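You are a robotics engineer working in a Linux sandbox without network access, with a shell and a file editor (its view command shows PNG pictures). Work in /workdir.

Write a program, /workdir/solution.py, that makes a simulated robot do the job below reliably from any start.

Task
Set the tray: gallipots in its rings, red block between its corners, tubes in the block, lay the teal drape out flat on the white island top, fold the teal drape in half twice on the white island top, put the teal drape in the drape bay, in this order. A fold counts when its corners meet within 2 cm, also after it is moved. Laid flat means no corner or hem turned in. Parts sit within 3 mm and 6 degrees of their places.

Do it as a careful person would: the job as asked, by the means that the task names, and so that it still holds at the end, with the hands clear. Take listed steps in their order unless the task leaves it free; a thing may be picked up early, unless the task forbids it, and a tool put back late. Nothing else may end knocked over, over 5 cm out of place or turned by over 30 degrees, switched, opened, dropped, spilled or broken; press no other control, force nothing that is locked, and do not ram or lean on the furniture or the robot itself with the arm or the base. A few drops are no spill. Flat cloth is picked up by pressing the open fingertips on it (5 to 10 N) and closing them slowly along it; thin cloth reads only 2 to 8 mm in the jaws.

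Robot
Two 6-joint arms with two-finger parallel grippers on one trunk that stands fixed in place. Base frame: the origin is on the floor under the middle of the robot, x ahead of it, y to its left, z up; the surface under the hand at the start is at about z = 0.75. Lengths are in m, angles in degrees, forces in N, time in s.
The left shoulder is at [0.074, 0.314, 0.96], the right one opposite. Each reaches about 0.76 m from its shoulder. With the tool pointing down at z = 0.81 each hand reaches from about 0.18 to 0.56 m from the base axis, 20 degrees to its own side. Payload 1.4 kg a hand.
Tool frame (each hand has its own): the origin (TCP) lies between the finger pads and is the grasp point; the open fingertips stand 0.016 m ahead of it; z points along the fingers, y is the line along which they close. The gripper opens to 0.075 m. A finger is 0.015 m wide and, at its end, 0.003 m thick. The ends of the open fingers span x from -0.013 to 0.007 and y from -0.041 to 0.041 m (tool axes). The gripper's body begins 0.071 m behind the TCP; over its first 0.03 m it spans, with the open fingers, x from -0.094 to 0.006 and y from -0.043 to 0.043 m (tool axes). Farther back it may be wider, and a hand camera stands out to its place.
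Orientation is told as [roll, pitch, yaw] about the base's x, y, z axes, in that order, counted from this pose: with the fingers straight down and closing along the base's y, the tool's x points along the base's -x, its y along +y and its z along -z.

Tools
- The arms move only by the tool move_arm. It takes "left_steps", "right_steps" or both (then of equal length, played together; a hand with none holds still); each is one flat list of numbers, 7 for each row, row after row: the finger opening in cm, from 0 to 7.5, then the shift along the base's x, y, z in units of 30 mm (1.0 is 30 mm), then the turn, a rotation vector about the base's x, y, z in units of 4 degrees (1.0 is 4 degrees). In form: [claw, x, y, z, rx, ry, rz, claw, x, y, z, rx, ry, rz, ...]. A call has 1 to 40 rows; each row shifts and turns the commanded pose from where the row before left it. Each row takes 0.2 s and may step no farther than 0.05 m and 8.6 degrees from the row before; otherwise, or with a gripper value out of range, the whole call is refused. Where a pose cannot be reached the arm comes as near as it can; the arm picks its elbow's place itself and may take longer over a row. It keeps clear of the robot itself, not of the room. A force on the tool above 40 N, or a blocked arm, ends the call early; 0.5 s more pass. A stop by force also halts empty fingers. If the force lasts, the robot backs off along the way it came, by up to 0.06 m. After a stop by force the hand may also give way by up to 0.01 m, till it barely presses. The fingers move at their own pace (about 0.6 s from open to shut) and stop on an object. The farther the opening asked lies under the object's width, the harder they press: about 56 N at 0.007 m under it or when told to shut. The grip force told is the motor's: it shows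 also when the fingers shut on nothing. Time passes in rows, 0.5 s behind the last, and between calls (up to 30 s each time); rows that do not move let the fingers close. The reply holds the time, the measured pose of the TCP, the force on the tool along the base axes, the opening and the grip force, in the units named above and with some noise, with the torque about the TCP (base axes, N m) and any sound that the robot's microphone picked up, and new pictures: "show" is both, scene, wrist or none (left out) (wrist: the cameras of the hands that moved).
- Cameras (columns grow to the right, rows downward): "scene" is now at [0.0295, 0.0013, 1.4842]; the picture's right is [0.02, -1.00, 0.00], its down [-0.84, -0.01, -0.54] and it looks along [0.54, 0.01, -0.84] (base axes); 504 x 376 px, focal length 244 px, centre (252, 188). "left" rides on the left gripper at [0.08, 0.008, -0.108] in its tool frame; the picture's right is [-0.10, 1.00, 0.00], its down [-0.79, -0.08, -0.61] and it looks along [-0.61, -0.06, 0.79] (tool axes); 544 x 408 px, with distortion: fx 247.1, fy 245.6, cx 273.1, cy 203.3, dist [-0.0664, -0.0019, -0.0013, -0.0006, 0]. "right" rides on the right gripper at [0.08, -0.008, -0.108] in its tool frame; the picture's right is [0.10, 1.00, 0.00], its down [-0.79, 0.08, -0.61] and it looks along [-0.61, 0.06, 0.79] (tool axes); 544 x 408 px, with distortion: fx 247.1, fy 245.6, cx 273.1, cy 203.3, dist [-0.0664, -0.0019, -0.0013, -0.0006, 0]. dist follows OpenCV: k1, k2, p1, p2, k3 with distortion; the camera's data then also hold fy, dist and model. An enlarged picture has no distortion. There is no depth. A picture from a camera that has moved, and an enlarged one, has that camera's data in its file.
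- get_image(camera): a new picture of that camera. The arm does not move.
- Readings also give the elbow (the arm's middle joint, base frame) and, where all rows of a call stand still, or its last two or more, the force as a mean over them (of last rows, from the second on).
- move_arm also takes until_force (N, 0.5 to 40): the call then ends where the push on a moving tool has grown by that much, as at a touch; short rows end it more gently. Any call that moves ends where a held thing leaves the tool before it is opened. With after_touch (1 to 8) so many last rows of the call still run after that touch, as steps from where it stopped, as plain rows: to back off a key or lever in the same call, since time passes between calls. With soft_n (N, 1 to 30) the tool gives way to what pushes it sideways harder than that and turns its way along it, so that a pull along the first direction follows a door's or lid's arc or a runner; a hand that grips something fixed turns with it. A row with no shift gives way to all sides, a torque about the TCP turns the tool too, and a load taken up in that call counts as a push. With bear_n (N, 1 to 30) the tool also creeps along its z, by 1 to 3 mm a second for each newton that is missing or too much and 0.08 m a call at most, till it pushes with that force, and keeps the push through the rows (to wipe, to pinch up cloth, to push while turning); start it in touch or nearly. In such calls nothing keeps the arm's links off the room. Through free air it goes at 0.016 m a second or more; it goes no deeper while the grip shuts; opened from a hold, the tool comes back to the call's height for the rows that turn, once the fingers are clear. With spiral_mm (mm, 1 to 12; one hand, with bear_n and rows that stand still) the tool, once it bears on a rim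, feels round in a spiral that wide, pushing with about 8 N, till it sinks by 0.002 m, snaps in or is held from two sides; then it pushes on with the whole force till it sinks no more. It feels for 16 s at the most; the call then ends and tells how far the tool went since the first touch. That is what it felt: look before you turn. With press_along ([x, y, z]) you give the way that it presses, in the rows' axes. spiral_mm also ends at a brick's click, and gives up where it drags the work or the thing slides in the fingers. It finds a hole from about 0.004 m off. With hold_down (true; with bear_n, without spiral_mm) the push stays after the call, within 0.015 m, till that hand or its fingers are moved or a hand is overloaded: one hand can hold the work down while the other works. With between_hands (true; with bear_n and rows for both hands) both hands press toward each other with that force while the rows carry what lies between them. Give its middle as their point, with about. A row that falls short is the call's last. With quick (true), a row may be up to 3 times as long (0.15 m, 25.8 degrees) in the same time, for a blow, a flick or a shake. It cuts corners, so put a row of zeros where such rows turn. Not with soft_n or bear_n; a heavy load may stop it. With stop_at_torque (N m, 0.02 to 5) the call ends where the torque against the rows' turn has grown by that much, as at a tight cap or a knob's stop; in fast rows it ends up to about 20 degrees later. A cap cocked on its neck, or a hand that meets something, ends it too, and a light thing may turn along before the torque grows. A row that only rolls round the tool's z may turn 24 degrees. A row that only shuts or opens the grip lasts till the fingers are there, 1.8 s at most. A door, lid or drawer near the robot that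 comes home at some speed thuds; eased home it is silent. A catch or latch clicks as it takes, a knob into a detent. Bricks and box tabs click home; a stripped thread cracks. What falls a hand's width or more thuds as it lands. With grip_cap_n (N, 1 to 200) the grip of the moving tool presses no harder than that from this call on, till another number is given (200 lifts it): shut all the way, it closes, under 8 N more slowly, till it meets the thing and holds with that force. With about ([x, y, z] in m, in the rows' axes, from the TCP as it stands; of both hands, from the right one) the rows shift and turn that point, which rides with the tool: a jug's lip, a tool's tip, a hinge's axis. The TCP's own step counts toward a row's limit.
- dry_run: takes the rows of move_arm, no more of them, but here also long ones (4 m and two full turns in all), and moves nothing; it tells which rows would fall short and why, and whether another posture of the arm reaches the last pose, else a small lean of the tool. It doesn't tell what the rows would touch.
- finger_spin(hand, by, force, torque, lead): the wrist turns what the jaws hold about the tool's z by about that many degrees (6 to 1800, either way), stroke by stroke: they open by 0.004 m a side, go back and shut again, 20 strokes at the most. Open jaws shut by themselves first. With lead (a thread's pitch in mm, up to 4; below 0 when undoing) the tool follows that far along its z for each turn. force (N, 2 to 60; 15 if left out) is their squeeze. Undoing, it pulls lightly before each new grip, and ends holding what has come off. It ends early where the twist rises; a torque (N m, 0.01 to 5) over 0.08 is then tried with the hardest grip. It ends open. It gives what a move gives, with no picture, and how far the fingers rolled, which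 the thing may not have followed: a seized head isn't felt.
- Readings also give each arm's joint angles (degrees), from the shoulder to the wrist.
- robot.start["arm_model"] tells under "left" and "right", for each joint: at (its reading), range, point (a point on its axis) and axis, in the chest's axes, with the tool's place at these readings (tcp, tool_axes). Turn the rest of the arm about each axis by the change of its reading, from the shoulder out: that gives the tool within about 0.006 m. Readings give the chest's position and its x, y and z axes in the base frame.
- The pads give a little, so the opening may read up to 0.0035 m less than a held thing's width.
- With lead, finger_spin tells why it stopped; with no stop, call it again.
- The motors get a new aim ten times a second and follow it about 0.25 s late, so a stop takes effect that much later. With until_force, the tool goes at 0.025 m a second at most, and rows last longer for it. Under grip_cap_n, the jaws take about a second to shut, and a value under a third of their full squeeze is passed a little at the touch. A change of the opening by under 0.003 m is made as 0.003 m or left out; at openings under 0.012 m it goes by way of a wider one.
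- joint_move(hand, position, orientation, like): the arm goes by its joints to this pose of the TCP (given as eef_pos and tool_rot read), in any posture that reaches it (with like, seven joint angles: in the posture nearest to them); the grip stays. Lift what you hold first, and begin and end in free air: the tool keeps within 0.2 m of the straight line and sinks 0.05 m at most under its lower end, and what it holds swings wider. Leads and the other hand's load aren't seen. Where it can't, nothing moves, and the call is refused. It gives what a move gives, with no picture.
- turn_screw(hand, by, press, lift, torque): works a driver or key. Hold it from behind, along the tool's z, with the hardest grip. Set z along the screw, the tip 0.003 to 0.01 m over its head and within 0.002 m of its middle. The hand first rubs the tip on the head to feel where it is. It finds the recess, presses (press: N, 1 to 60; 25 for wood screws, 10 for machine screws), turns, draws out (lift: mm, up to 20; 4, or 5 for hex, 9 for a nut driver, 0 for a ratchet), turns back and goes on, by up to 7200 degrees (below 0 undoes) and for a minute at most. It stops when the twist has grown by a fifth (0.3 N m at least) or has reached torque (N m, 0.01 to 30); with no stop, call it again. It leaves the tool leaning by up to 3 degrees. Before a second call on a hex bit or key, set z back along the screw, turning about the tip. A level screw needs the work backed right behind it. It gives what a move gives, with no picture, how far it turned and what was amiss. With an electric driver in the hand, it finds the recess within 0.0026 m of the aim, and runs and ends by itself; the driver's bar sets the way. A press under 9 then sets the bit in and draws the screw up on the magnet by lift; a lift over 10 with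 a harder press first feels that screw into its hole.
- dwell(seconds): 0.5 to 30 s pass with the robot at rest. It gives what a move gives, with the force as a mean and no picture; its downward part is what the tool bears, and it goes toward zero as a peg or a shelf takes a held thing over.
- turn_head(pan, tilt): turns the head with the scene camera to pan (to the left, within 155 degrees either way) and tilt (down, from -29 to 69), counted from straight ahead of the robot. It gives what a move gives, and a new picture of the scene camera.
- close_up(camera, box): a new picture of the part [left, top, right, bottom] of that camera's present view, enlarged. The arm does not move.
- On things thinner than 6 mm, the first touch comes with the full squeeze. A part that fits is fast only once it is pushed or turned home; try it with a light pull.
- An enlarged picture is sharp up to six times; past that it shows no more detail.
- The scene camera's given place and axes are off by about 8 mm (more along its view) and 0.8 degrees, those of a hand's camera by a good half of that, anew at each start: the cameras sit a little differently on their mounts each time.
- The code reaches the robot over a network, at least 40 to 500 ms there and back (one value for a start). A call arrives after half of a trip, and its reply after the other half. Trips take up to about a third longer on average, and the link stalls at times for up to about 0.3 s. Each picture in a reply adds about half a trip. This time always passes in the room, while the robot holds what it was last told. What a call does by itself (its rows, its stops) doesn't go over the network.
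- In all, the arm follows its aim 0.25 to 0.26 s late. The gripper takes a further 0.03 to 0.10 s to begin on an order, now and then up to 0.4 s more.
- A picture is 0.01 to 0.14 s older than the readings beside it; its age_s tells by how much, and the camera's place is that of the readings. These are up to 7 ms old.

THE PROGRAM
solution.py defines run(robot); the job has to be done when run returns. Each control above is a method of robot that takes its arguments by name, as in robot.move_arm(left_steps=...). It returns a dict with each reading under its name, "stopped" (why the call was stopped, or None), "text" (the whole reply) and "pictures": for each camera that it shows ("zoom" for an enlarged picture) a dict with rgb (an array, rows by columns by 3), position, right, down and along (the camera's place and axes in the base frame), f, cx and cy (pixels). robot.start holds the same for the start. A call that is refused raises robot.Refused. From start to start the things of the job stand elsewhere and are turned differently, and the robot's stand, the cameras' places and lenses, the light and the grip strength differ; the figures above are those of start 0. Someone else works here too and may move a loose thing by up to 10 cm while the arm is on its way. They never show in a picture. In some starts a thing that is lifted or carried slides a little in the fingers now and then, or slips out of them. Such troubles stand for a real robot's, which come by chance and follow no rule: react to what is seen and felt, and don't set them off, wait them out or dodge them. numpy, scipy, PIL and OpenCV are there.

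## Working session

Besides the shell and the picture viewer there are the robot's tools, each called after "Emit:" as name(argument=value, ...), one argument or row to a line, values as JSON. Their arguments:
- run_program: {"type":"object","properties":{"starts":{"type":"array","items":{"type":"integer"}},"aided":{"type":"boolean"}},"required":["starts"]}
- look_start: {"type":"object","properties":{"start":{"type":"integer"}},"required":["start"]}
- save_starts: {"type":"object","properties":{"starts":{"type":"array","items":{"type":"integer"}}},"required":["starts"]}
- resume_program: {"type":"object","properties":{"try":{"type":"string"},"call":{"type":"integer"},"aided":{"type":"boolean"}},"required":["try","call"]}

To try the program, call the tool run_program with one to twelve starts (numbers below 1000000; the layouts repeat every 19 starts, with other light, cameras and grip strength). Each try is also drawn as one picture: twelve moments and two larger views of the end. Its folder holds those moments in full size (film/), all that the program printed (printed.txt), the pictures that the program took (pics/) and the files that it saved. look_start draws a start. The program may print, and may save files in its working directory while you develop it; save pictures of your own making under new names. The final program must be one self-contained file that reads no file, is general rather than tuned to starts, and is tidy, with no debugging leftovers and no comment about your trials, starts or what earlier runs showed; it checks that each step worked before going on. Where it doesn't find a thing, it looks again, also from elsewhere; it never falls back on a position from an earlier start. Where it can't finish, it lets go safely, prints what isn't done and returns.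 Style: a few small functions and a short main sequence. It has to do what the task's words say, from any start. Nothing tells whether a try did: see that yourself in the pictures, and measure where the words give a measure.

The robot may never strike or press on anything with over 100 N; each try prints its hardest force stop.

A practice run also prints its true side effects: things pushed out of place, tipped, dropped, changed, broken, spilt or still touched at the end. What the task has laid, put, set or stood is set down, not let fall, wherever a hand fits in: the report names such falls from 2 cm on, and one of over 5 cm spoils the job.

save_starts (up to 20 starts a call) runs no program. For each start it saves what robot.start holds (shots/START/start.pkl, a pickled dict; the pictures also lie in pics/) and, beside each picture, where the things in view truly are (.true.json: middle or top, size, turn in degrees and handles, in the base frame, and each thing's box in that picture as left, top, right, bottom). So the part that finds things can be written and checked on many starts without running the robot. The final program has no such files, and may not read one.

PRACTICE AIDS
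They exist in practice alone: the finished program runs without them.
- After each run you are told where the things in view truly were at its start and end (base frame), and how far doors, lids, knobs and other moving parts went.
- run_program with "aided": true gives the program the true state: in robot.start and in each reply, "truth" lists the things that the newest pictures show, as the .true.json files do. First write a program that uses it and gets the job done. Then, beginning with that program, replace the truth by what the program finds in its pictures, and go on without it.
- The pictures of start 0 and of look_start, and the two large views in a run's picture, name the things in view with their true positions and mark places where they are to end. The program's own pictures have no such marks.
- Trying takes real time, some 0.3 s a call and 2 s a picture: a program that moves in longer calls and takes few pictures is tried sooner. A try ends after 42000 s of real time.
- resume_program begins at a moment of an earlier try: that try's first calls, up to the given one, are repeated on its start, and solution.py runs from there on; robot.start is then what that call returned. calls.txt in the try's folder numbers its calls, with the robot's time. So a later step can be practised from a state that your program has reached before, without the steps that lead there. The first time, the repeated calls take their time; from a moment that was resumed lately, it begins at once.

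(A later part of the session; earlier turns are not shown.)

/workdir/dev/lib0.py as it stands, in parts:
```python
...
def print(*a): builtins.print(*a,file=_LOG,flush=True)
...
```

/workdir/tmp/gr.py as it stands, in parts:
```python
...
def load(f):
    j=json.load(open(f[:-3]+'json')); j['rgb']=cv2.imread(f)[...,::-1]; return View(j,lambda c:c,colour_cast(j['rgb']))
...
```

```bash
cd /workdir && cat tmp/fp.py; cat dev/p1_base.py
```

```text
# fp.py RUN_START mode cols scale [from to]: pictures of a final-build run; mode h = head zooms, w = wrist
import sys,glob,json,cv2,numpy as np
def tile(ims,cols,out='/workdir/tmp/m.png'):
    h=max(i.shape[0] for i in ims); w=max(i.shape[1] for i in ims); rows=-(-len(ims)//cols)
    M=np.zeros((rows*h,cols*w,3),np.uint8)
    for k,im in enumerate(ims):
        r,c=divmod(k,cols); M[r*h:r*h+im.shape[0],c*w:c*w+im.shape[1]]=im
    cv2.imwrite(out,M)
run=sys.argv[1].replace('_','_start'); mode=sys.argv[2]; cols=int(sys.argv[3]); W=int(sys.argv[4])
lo,hi=(int(sys.argv[5]),int(sys.argv[6])) if len(sys.argv)>5 else (0,9999)
ims=[]
for f in sorted(glob.glob(f'/workdir/runs/{run}/pics/*.png')):
    n=int(f.split('/')[-1][:3])
    if not lo<=n<=hi: continue
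    j=json.load(open(f[:-3]+'json')); head=j['position'][2]>1.35
    if (mode=='h' and head and 'zoom' in f) or (mode=='w' and not head) or mode=='a':
        im=cv2.imread(f); s=W/max(im.shape[1],im.shape[0]*4/3); im=cv2.resize(im,None,fx=s,fy=s,interpolation=cv2.INTER_AREA); cv2.putText(im,f.split('/')[-1][:-4],(3,12),0,0.42,(0,0,255)); ims.append(im)
print(len(ims)); tile(ims,cols)
"""Sets the transfer tray, then spreads the teal drape, folds it twice and lays it in its bay."""
import cv2
import numpy as np
from scipy.optimize import least_squares
from scipy.spatial.transform import Rotation

TOP = 0.75                     # height of the island top
FLOOR = TOP + 0.004            # height of the tray's floor
UP = np.array([0.0, 0.0, 1.0])
FINGERS_DOWN = np.diag([-1.0, 1.0, -1.0])
OPEN = 0.075


class Failed(Exception):
    """A step did not work, and trying again has not helped."""


class Slipped(Failed):
    """A thing has left its place or the fingers; the step can begin again."""


# ---------------------------------------------------------------- geometry

def turn(vector):
    return cv2.Rodrigues(np.asarray(vector, float))[0]


def turn_between(a, b):
    return Rotation.from_matrix(b[:3, :3] @ a[:3, :3].T).as_rotvec()


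def frame(origin, axes=np.eye(3)):
    pose = np.eye(4)
    pose[:3, :3], pose[:3, 3] = axes, origin
    return pose


def shifted(pose, shift, spin=(0, 0, 0)):
    """The pose moved, and turned about its own origin, in base axes."""
    return frame(pose[:3, 3] + shift, turn(spin) @ pose[:3, :3])


def gap(a, b):
    return np.r_[b[:3, 3] - a[:3, 3], turn_between(a, b)]


def placed(pose, points):
    return np.asarray(points, float) @ pose[:3, :3].T + pose[:3, 3]


def level(xy, z):
    return np.array([xy[0], xy[1], z])


def unit(vector):
    return vector / np.linalg.norm(vector, axis=-1, keepdims=True)


def heading(vector):
    return np.degrees(np.arctan2(vector[1], vector[0]))


def toward(yaw):
    return np.array([np.cos(np.radians(yaw)), np.sin(np.radians(yaw)), 0.0])


def wrapped(angle, period=360):
    return (angle + period / 2) % period - period / 2


def apart(a, b):
    return np.linalg.norm((a - b)[..., :2], axis=-1)


def nearest(poses, point):
    return min(poses, key=lambda pose: apart(pose[:3, 3], point), default=None)


def around(point, radius):
    return point + radius * np.vstack([np.eye(3), -np.eye(3)])


def circle(radius, z, count=36):
    angles = np.linspace(0, 2 * np.pi, count, endpoint=False)
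    return np.c_[radius * np.cos(angles), radius * np.sin(angles), np.full(count, z)]


def flat_points(points):
    return np.asarray(points, np.float32)[:, :2].copy()


def upright(point, yaw):
    return frame(point, turn(UP * np.radians(yaw)))


def hand_pose(point, yaw, lean=0.0):
    """Tool pose with a level closing line, the fingers leaning towards yaw."""
    return frame(point, turn(UP * np.radians(yaw)) @ turn([0, -np.radians(lean), 0]) @ FINGERS_DOWN)


# ---------------------------------------------------------------- pictures

class View:
    """A picture with its camera: `told` is the camera's pose as read, `pose` the corrected one."""

    def __init__(self, picture, correct, cast):
        axes = np.stack([picture["right"], picture["down"], picture["along"]], axis=1)
        self.told = frame(picture["position"], Rotation.from_matrix(axes).as_matrix())
        self.correct = correct
        self.refresh()
        self.lens = np.array([[picture["f"], 0, picture["cx"] - 0.5],
                              [0, picture.get("fy", picture["f"]), picture["cy"] - 0.5], [0, 0, 1]])
        self.dist = np.array(picture.get("dist", np.zeros(5)), float)
        self.rgb = (picture["rgb"] / cast).astype(np.float32)
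        self.size = np.array(self.rgb.shape[1::-1])

    def refresh(self):
        self.pose = self.correct(self.told)

    @property
    def origin(self):
        return self.pose[:3, 3]

    def project(self, points):
        local = placed(np.linalg.inv(self.pose), points)
        flat = local[..., :2] / np.maximum(local[..., 2:], 1e-3)
        x, y = np.moveaxis(np.clip(flat, -1.6, 1.6), -1, 0)
        k1, k2, p1, p2, k3 = self.dist
        r2 = x * x + y * y
        k = 1 + r2 * (k1 + r2 * (k2 + r2 * k3))
        bent = [x * k + 2 * p1 * x * y + p2 * (r2 + 2 * x * x), y * k + 2 * p2 * x * y + p1 * (r2 + 2 * y * y)]
        return np.stack(bent, axis=-1) * self.lens.diagonal()[:2] + self.lens[:2, 2]

    def local_rays(self, pixels):
        pixels = np.asarray(pixels, float).reshape(-1, 1, 2)
        if not len(pixels):
            return np.zeros((0, 3))
        flat = cv2.undistortPointsIter(pixels, self.lens, self.dist, None, None, (3, 20, 1e-6))[:, 0]
        return np.c_[flat, np.ones(len(flat))]

    def rays(self, pixels):
        return self.local_rays(pixels) @ self.pose[:3, :3].T

    def on_level(self, pixels, z):
        return meet_level(self.origin, self.rays(pixels), z)

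    def shows(self, pixels, margin=3):
        return np.all((pixels > margin) & (pixels < self.size - 1 - margin), axis=-1)

    def sample(self, image, points):
        return sample(image, self.project(points))


def meet_level(origin, rays, z):
    return origin + rays * ((z - origin[2]) / np.minimum(rays[:, 2], -1e-6))[:, None]


def sample(image, pixels):
    """Image values at fractional pixels, which come as rows by columns by 2."""
    pixels = pixels.astype(np.float32)
    return cv2.remap(image, pixels[..., 0], pixels[..., 1], cv2.INTER_LINEAR, borderMode=cv2.BORDER_REPLICATE)


def colour_cast(rgb):
    """A camera's colour cast, judged from the lighter ones of the pixels that are nearly grey."""
    some = rgb[::4, ::4].reshape(-1, 3).astype(float)
    some = some[(some.max(1) < 250) & (some.min(1) > 0.55 * some.max(1)) & (some.min(1) > 50)]
    if len(some) < 200:
        return np.ones(3)
    some = some[some[:, 0] >= np.median(some[:, 0])]
    return np.median(some / some.mean(1, keepdims=True), axis=0)


# ---------------------------------------------------------------- arms

JOINTS = [0, 1, 3, 4, 5, 6]                                    # the third reading is no joint
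FRICTION = np.radians([0.2, 0.55, 0.45, 0.45, 0.4, 0.35])      # how far a moving joint trails its aim
STIFFNESS = np.array([80.0, 80, 80, 20, 10, 10])               # N m / rad
SAG = 0.00015                                                  # m / N by which the arm bends unread
ELBOW_BENT = np.radians(27)
STAND = np.array([0.176, 0.44, 0.858])                         # the arms keep out of this box round the robot
HAND_BALLS = np.array([[0.08, 0, -0.108, 0.026], [0.03, 0, -0.14, 0.015],          # camera and its rod
                       [-0.044, 0.018, -0.112, 0.046], [-0.044, -0.018, -0.112, 0.046],
                       [-0.01, 0.042, -0.09, 0.018], [-0.01, -0.042, -0.09, 0.018], [-0.03, 0, -0.06, 0.035],
                       [-0.08, 0.03, -0.066, 0.018], [-0.08, 0, -0.066, 0.018], [-0.08, -0.03, -0.066, 0.018]])
LINK_RADII = (0.06, 0.045, 0.04, 0.04)
NO_BALLS = np.zeros((0, 4))


class Arm:
    """Kinematics of one arm, with the errors of its joint readings and of its camera's mount."""

    def __init__(self, side, start):
        model, chest = start["arm_model"][side], np.array(start["chest position"])
        self.side = side
        self.zero = np.radians(model["at"])[JOINTS]
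        self.limits = np.radians(model["range"])[JOINTS] + np.radians([4, -4])
        self.limits[2, 0] = ELBOW_BENT
        self.points = np.array(model["point"])[JOINTS] + chest
        self.axes = unit(np.array(model["axis"])[JOINTS])
        self.tool = frame(model["tcp"] + chest, Rotation.from_matrix(np.transpose(model["tool_axes"])).as_matrix())
        self.offsets, self.mount = np.zeros(6), np.zeros(6)
        self.lead = np.array([-FRICTION, FRICTION])   # aim minus angle, turning down and up
        self.way = np.zeros(6)
        self.obstacles = NO_BALLS
        self.read(start)
        self.aim, self.goal, self.opening = self.angles, self.angles, OPEN

    def read(self, reply):
        axes = Rotation.from_euler("xyz", reply[self.side + "_tool_rot"], degrees=True).as_matrix()
        told = frame(reply[self.side + "_eef_pos"], axes @ FINGERS_DOWN)
        self.angles = np.radians(reply[self.side + "_joint angles"])[JOINTS]
        pose, jacobian = self.forward(self.angles)
        weight = np.array([1, 1, 1, 0.1, 0.1, 0.1])
        self.angles = self.angles + damped_solve(jacobian * weight[:, None], gap(pose, told) * weight, 0.05)
        self.told = told
        self.width = reply[self.side + "_width"]
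        self.force = np.array(reply[self.side + "_contact_force"])

    def chain(self, angles):
        """The joints' points and axes, and the tool's pose, at these joint angles."""
        chain, points, axes = np.eye(4), [], []
        for point, axis, angle in zip(self.points, self.axes, angles - self.zero):
            points.append(placed(chain, point))
            axes.append(chain[:3, :3] @ axis)
            spin = turn(axis * angle)
            chain = chain @ frame(point - spin @ point, spin)
        return np.array(points), np.array(axes), chain @ self.tool

    def forward(self, angles):
        """Tool pose and Jacobian at these joint angles."""
        points, axes, pose = self.chain(angles)
        return pose, np.vstack([np.cross(axes, pose[:3, 3] - points).T, axes.T])

    def hull(self, angles):
        """Balls, as x, y, z and radius, that cover the hand and then the arm."""
        points, _, pose = self.chain(angles)
        links = [np.c_[np.linspace(a, b, 7), np.full(7, radius)]
                 for a, b, radius in zip(points[1:], points[2:], LINK_RADII)]
        return np.vstack([np.c_[placed(pose, HAND_BALLS[:, :3]), HAND_BALLS[:, 3]], *links])

    def solve(self, pose, angles=None):
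        """Joint readings that put the tool at this true pose, and whether they reach it."""
        if angles is None:
            swing = np.radians(self.bearing(pose[:3, 3])) * self.axes[0, 2]
            angles = np.r_[swing, np.radians([25, 95, 50, 90, 0])]
        weight, miss = np.array([1, 1, 1, 0.2, 0.2, 0.2]), 0
        for _ in range(30):
            now, jacobian = self.forward(angles + self.offsets)
            error = gap(now, pose) * weight
            if np.linalg.norm(error) < 5e-5 or abs(miss - np.linalg.norm(error)) < 0.01 * miss:
                break
            miss = np.linalg.norm(error)
            step = damped_solve(jacobian * weight[:, None], error, 0.01)
            angles = np.clip(angles + step * min(1, 0.4 / np.abs(step).max()), *self.limits.T)
        return angles, np.linalg.norm(error) < 1e-3

    def strain(self, pose, other=NO_BALLS, force=0):
        """How awkward a pose is: infinite where it is out of reach or the hand has no room."""
        angles, found = self.solve(pose)
        if not found or np.any(np.abs(angles[:, None] - self.limits) < 0.05) or self.room(angles, force) < 0:
            return np.inf
        crowding = max(0, 0.045 - ball_gap(self.hull(angles + self.offsets), other))
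        return max(0, 50 - np.degrees(angles[2])) + 3000 * crowding

    def reaches(self, *poses):
        return all(self.strain(pose) < np.inf for pose in poses)

    def room(self, angles, force=0):
        """The hand's distance from the robot's stand, from the island and from what stands on it."""
        aim = angles + self.yielding(angles, -UP * force) if force else angles
        told, true = self.hull(aim)[:len(HAND_BALLS)], self.hull(angles + self.offsets)
        stand = (np.abs(told[:, :3]) - told[:, 3:] - STAND).max(1).min()
        return min(stand, (true[:, 2] - true[:, 3]).min() - TOP - 0.006, ball_gap(true, self.obstacles))

    def yielding(self, angles, push):
        """How far the joints' aims have to lie beyond their angles for the tool to push so."""
        return self.forward(angles)[1][:3].T @ push / STIFFNESS

    def bearing(self, point):
        return heading(point - self.points[0])

    def true_tool(self, angles, told, offsets):
        return self.forward(angles + offsets)[0] @ np.linalg.inv(self.forward(angles)[0]) @ told

    @property
    def pose(self):
        return self.true_tool(self.angles, self.told, self.offsets)

    @property
    def point(self):
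        return self.pose[:3, 3]

    def correct_by(self, shift):
        """Takes it that the tool truly lies shifted by so much from where it was thought to be."""
        self.offsets = self.offsets + damped_solve(self.forward(self.angles)[1], np.r_[shift, 0, 0, 0], 0.02)

    def camera_correction(self):
        """A function from the camera's told pose to its true one, for the present posture."""
        angles, told = self.angles, self.told

        def correct(camera, errors=None):
            errors = np.r_[self.offsets, self.mount] if errors is None else errors
            on_tool = shifted(np.linalg.inv(told) @ camera, errors[6:9], errors[9:])
            return self.true_tool(angles, told, errors[:6]) @ on_tool
        return correct

    def aims(self, poses, push):
        """Joint aims that follow the poses, leading friction and pushing with the given force."""
        angles, aims = self.angles, []
        for pose in poses:
            before, angles = angles, self.solve(pose, angles)[0]
            if np.linalg.norm(self.forward(angles + self.offsets)[0][:3, 3] - pose[:3, 3]) > 0.01:
                raise Failed(f"a place is out of the {self.side} arm's reach")
            self.way = np.clip(self.way + (angles - before) / np.radians(0.06), -1, 1)
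            lead = (self.lead[0] * (1 - self.way) + self.lead[1] * (1 + self.way)) / 2
            aims.append(angles + lead + self.yielding(angles, push))
        self.goal = angles
        return aims

    def learn_lead(self):
        self.aim = self.angles + np.clip(self.aim - self.angles, -0.035, 0.035)
        short = np.clip(self.goal - self.angles, -0.01, 0.01) * 0.6
        self.lead += np.outer([1, 0], short * (self.way < -0.5)) + np.outer([0, 1], short * (self.way > 0.5))
        self.lead = np.clip(self.lead, np.array([-3 * FRICTION, -FRICTION]), np.array([FRICTION, 3 * FRICTION]))

    def row(self, aim, opening):
        step = gap(self.forward(self.aim)[0], self.forward(aim)[0])
        self.aim = aim
        return [opening * 100, *(step[:3] / 0.03), *(np.degrees(step[3:]) / 4)]


def ball_gap(some, others):
    gaps = np.linalg.norm(some[:, None, :3] - others[:, :3], axis=2) - some[:, 3:] - others[:, 3]
    return gaps.min(initial=1.0)


def damped_solve(matrix, wanted, damping):
    return matrix.T @ np.linalg.solve(matrix @ matrix.T + damping ** 2 * np.eye(len(wanted)), wanted)


def steps_needed(a, b, shift, degrees):
    step = gap(a, b)
    return max(1, int(np.ceil(max(np.linalg.norm(step[:3]) / shift, np.degrees(np.linalg.norm(step[3:])) / degrees))))


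class Rig:
    """The robot: moves its arms along true poses and takes pictures with corrected cameras."""

    def __init__(self, robot):
        self.robot = robot
        self.left, self.right = self.arms = [Arm(side, robot.start) for side in ("left", "right")]
        self.head_errors = np.zeros(6)
        self.casts = {camera: colour_cast(picture["rgb"]) for camera, picture in robot.start["pictures"].items()}
        self.scene = self.view(robot.start["pictures"]["scene"])
        self.eyes = {arm: (self.view(robot.start["pictures"][arm.side], arm), arm.pose) for arm in self.arms}

    def other(self, arm):
        return self.right if arm is self.left else self.left

    def hull_beside(self, arm):
        other = self.other(arm)
        return other.hull(other.angles + other.offsets)

    def view(self, picture, arm=None):
        if arm:
            return View(picture, arm.camera_correction(), self.casts[arm.side])
        return View(picture, self.correct_head, self.casts["scene"])

    def correct_head(self, camera, errors=None):
        errors = self.head_errors if errors is None else errors
        return camera @ frame(errors[:3], turn(errors[3:]))

    def call(self, tool, **arguments):
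        reply = getattr(self.robot, tool)(**arguments)
        for arm in self.arms:
            if arm.side + "_eef_pos" in reply:
                arm.read(reply)
        return reply

    def look(self, arm=None):
        """A whole picture from this arm's camera, or from the head's."""
        camera = arm.side if arm else "scene"
        view = self.view(self.call("get_image", camera=camera)["pictures"][camera], arm)
        if not arm:
            self.scene = view
        return view

    def zoom(self, points, arm=None):
        """A picture from this arm's camera, or from the head's, enlarged to hold these points."""
        whole = self.scene
        if arm:
            whole, hand = self.eyes[arm]
            points = placed(hand @ np.linalg.inv(arm.pose), points)
        pixels, size = whole.project(points), whole.size
        half = size / 2 * np.clip((np.ptp(pixels, axis=0) / size).max(), 1 / 6, 1)
        middle = np.clip((pixels.min(0) + pixels.max(0)) / 2, half, size - half)
        box = [int(round(edge)) for edge in (*(middle - half), *(middle + half))]
        return self.view(self.call("close_up", camera=arm.side if arm else "scene", box=box)["pictures"]["zoom"], arm)

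    def play(self, aims, openings=None, **options):
        """Sends the arms through joint aims; returns why they were stopped, or None."""
        if self.clearance(aims) < 0.008:
            raise Failed("the arms would get in each other's way")
        rows, longest = {arm: [] for arm in aims}, (0.14, 24) if options.get("quick") else (0.047, 8)
        for index in range(len(next(iter(aims.values())))):
            ends = {arm: (arm.aim, aims[arm][index]) for arm in aims}
            parts = max(steps_needed(arm.forward(a)[0], arm.forward(b)[0], *longest) for arm, (a, b) in ends.items())
            for arm, (a, b) in ends.items():
                opening = openings[arm][index] if openings else arm.opening
                rows[arm] += [arm.row(a + (b - a) * (part + 1) / parts, opening) for part in range(parts)]
                arm.opening = opening
        for first in range(0, len(next(iter(rows.values()))), 40):
            steps = {arm.side + "_steps": np.ravel(rows[arm][first:first + 40]).tolist() for arm in aims}
            reply = self.call("move_arm", **steps, **options)
            halted = [arm for arm in aims if reply["stopped"] or f"{arm.side} hand out of reach" in reply["text"]]
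            for arm in halted:
                arm.aim, arm.way = arm.angles, np.zeros(6)
            if halted:
                return reply["stopped"] or "out of reach"
        return None

    def clearance(self, aims):
        """How near the arms come to each other on their way through these joint aims."""
        count = len(next(iter(aims.values())))
        hulls = [[arm.hull(angles + arm.offsets) for angles in aims.get(arm, [arm.angles] * count)] for arm in self.arms]
        return min(map(ball_gap, *hulls))

    def move(self, paths, speed=0.18, push=(0, 0, 0), learn=True, **options):
        """Takes each arm in straight lines through its poses, all in step."""
        last, poses = {arm: arm.pose for arm in paths}, {arm: [] for arm in paths}
        for index in range(len(next(iter(paths.values())))):
            count = max(steps_needed(last[arm], paths[arm][index], speed * 0.2, 7.5) for arm in paths)
            for arm in paths:
                step = gap(last[arm], paths[arm][index])
                poses[arm] += [shifted(last[arm], step[:3] * part, step[3:] * part)
                               for part in np.arange(1, count + 1) / count]
                last[arm] = paths[arm][index]
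        stopped = self.play({arm: arm.aims(poses[arm], np.array(push)) for arm in paths}, **options)
        if learn and not stopped and not np.any(push):
            for arm in paths:
                arm.learn_lead()
        return stopped

    def travel(self, goals, **options):
        """Swings each arm through the free air to its pose, round its own base and evenly in height."""
        if not all(arm.solve(pose)[1] for arm, pose in goals.items()):
            raise Failed("a place is out of reach")
        ends = {arm: (arm.angles, arm.solve(pose)[0]) for arm, pose in goals.items()}
        count = max(max(steps_needed(arm.pose, goals[arm], 0.033, 5.5), int(np.abs(b - a).max() / 0.11))
                    for arm, (a, b) in ends.items())
        paths = {arm: [arm.forward(angles + arm.offsets)[0] for angles in np.linspace(a, b, count + 1)[1:]]
                 for arm, (a, b) in ends.items()}
        for arm, path in paths.items():
            for pose, z in zip(path, np.linspace(arm.point[2], path[-1][2, 3], count + 1)[1:]):
                pose[2, 3] = z
        return self.move(paths, speed=0.23, **options)

    def settle(self, poses, within=0.001, tries=4):
        """Repeats a move until friction leaves the tools no farther off than that."""
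        for _ in range(tries):
            off = {arm: [pose] for arm, pose in poses.items() if np.linalg.norm(pose[:3, 3] - arm.point) > within}
            if not off or self.move(off):
                break

    def press(self, arm, pose, force):
        """Presses on a surface that is expected at this pose; returns how much lower it was felt."""
        self.move({arm: [shifted(pose, UP * 0.012)]}, speed=0.1)
        stages = [(0.009, 0), (0.006, 0), (0.003, 0), (0, 0), (0, 1 / 3), (0, 2 / 3), (0, 1)]
        self.play({arm: [arm.aims([shifted(pose, UP * z)], -UP * force * part)[0] for z, part in stages]})
        lower = pose[2, 3] - arm.point[2] - force * SAG
        arm.correct_by(UP * lower)
        return lower

    def feel_top(self, arm, pose, force):
        """Presses till the surface is felt where it is expected."""
        for _ in range(3):
            if abs(self.press(arm, pose, force)) < 0.004:
                return

    def grip(self, arms, opening, steps=1, **options):
        openings = {arm: np.linspace(arm.opening, opening, steps + 1)[1:] for arm in arms}
        return self.play({arm: [arm.aim] * steps for arm in arms}, openings, **options)
```

```bash
cd /workdir && ls runs/171_start251 runs/171_start251/film; ls runs/171_start251/pics | grep png | tail -14; python3 tmp/fp.py 171_251 a 4 420 $(ls runs/171_start251/pics | grep png | tail -8 | head -1 | cut -c1-3) 999
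```

```text
runs/171_start251:
calls.txt
film
film.png
pics
printed.txt
solution.py

runs/171_start251/film:
00_0s.png
01_51s.png
02_81s.png
03_123s.png
04_190s.png
05_259s.png
06_357s.png
07_414s.png
08_473s.png
09_537s.png
10_610s.png
11_657s.png
415_left.png
416_zoom.png
418_right.png
419_left.png
420_zoom.png
422_right.png
423_left.png
426_right.png
436_scene.png
437_zoom.png
447_scene.png
448_zoom.png
449_scene.png
450_zoom.png
8
```

View /workdir/tmp/m.png

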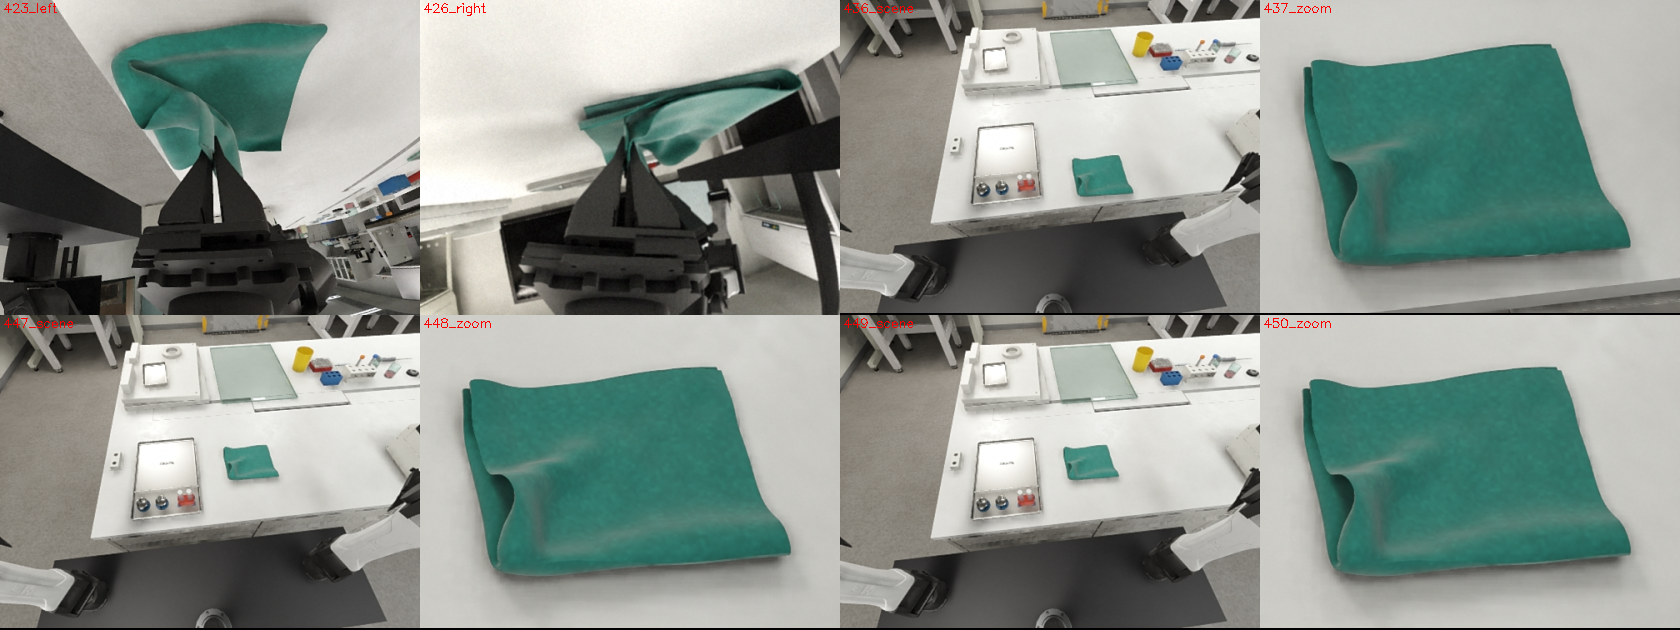

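```bash
cd /workdir && python3 - <<'E'
import cv2,numpy as np,json
a=cv2.imread('runs/171_start251/film/10_610s.png'); print(a.shape)
cv2.imwrite('tmp/m.png',cv2.resize(a,None,fx=1.6,fy=1.6))
import glob
for d in sorted(glob.glob('runs/17[01]_start*')):
    R=sorted(glob.glob(d+'/pics/*_right.json'))
    j=json.load(open(R[-1])); print(d[-3:],R[-1][-14:-5],np.round(j['position'],3),np.round(j['along'],2))
E
```

```text
(400, 640, 3)
232 443_right [ 0.428 -0.417  0.806] [-0.09  0.98 -0.15]
233 399_right [ 0.439 -0.392  0.802] [-0.11  0.99 -0.12]
234 389_right [ 0.434 -0.402  0.809] [-0.05  0.99 -0.12]
235 418_right [ 0.445 -0.394  0.805] [-0.08  0.99 -0.11]
236 427_right [ 0.431 -0.412  0.803] [-0.1   0.99 -0.11]
237 443_right [ 0.408 -0.452  0.806] [-0.02  0.99 -0.13]
238 431_right [ 0.43  -0.429  0.812] [ 0.02  0.99 -0.15]
239 428_right [ 0.422 -0.408  0.809] [-0.05  0.99 -0.11]
240 421_right [ 0.418 -0.413  0.81 ] [-0.01  1.   -0.1 ]
241 423_right [ 0.434 -0.399  0.81 ] [-0.1   0.98 -0.14]
242 487_right [ 0.472 -0.442  0.809] [-0.15  0.98 -0.14]
243 473_right [ 0.424 -0.478  0.81 ] [-0.04  0.99 -0.14]
244 025_right [0.209 0.088 0.902] [ 0.6   0.68 -0.42]
245 426_right [ 0.416 -0.43   0.811] [-0.03  0.99 -0.15]
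246 527_right [ 0.428 -0.427  0.808] [-0.05  0.99 -0.13]
247 506_right [ 0.43  -0.418  0.804] [-0.08  0.99 -0.14]
248 446_right [ 0.446 -0.422  0.807] [-0.02  0.99 -0.12]
249 317_right [ 0.392 -0.301  0.953] [-0.02 -0.59 -0.81]
250 436_right [ 0.465 -0.41   0.81 ] [-0.14  0.97 -0.18]
251 426_right [ 0.435 -0.454  0.811] [-0.12  0.98 -0.16]
252 412_right [ 0.431 -0.401  0.806] [-0.08  0.99 -0.12]
253 447_right [ 0.439 -0.415  0.811] [-0.09  0.99 -0.12]
254 418_right [ 0.452 -0.411  0.812] [-0.08  0.99 -0.13]
255 402_right [ 0.424 -0.434  0.81 ] [-0.09  0.99 -0.12]
```

View /workdir/tmp/m.png

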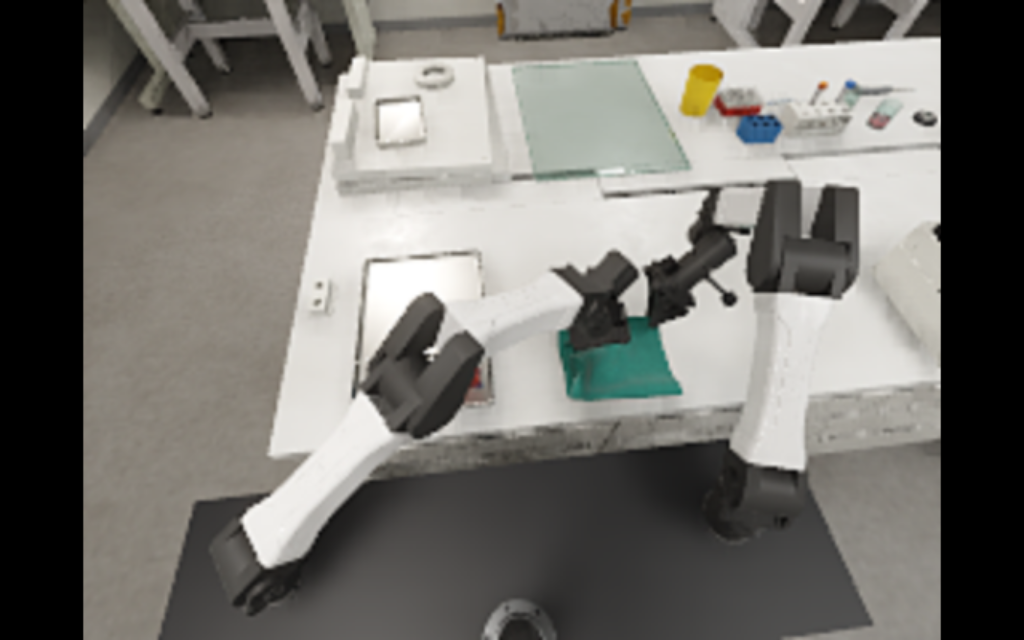

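```bash
cd /workdir && tail -32 runs/171_start249/calls.txt | tr '\n' ';'; python3 tmp/fp.py 171_249 a 5 340 $(ls runs/171_start249/pics | grep png | tail -20 | head -1 | cut -c1-3) 999; grep -n "def withdraw" -A12 dev/p[23]*.py;  grep -n "def rest_pose" -A6 dev/p[23]*.py
```

```text
275 389.1 s move_arm;276 390.7 s move_arm;277 395.1 s move_arm;278 395.2 s get_image;279 395.3 s get_image;280 397.4 s move_arm;281 397.5 s get_image;282 397.7 s get_image;283 399.1 s move_arm;284 399.2 s get_image;285 399.4 s get_image;286 402.0 s move_arm;287 402.9 s move_arm;288 403.7 s move_arm;289 405.5 s move_arm;290 407.3 s move_arm;291 410.6 s move_arm;292 416.4 s move_arm;293 417.5 s turn_head;294 417.7 s close_up;295 423.7 s move_arm;296 424.7 s move_arm;297 426.7 s move_arm;298 429.8 s move_arm;299 433.5 s move_arm;300 439.4 s move_arm;301 440.5 s turn_head;302 440.8 s close_up;303 441.7 s move_arm;304 442.5 s move_arm;305 443.4 s move_arm;306 444.2 s move_arm;20
dev/p3_parts.py:439:def withdraw(rig, arm):
dev/p3_parts.py-440-    """Opens the fingers and takes the hand up and back to its resting place."""
dev/p3_parts.py-441-    if arm.opening == 0:
dev/p3_parts.py-442-        rig.grip([arm], min(OPEN, arm.width + 0.014))
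dev/p3_parts.py-443-    rise = max(0, TOP + 0.125 - arm.point[2])
dev/p3_parts.py-444-    pose = backed(arm.pose, rise)
dev/p3_parts.py-445-    if not arm.solve(pose, arm.angles)[1]:
dev/p3_parts.py-446-        pose = shifted(arm.pose, unit(UP - toward(arm.bearing(arm.point))) * rise)
dev/p3_parts.py-447-    rig.move({arm: [pose]}, speed=0.12)
dev/p3_parts.py-448-    rig.travel({arm: rest_pose(arm)})
dev/p3_parts.py-449-
dev/p3_parts.py-450-
dev/p3_parts.py-451-def set_part(rig, tray, step):
dev/p2_calib.py:200:def rest_pose(arm):
dev/p2_calib.py-201-    side = np.sign(arm.points[0, 1])
dev/p2_calib.py-202-    return hand_pose([0.17, side * 0.53, 0.94], side * 50)
dev/p2_calib.py-203-
dev/p2_calib.py-204-
dev/p2_calib.py-205-def viewing_pose(point, yaw, lean, distance):
dev/p2_calib.py-206-    """A hand pose from which the camera sees the point above the fingertips."""
```

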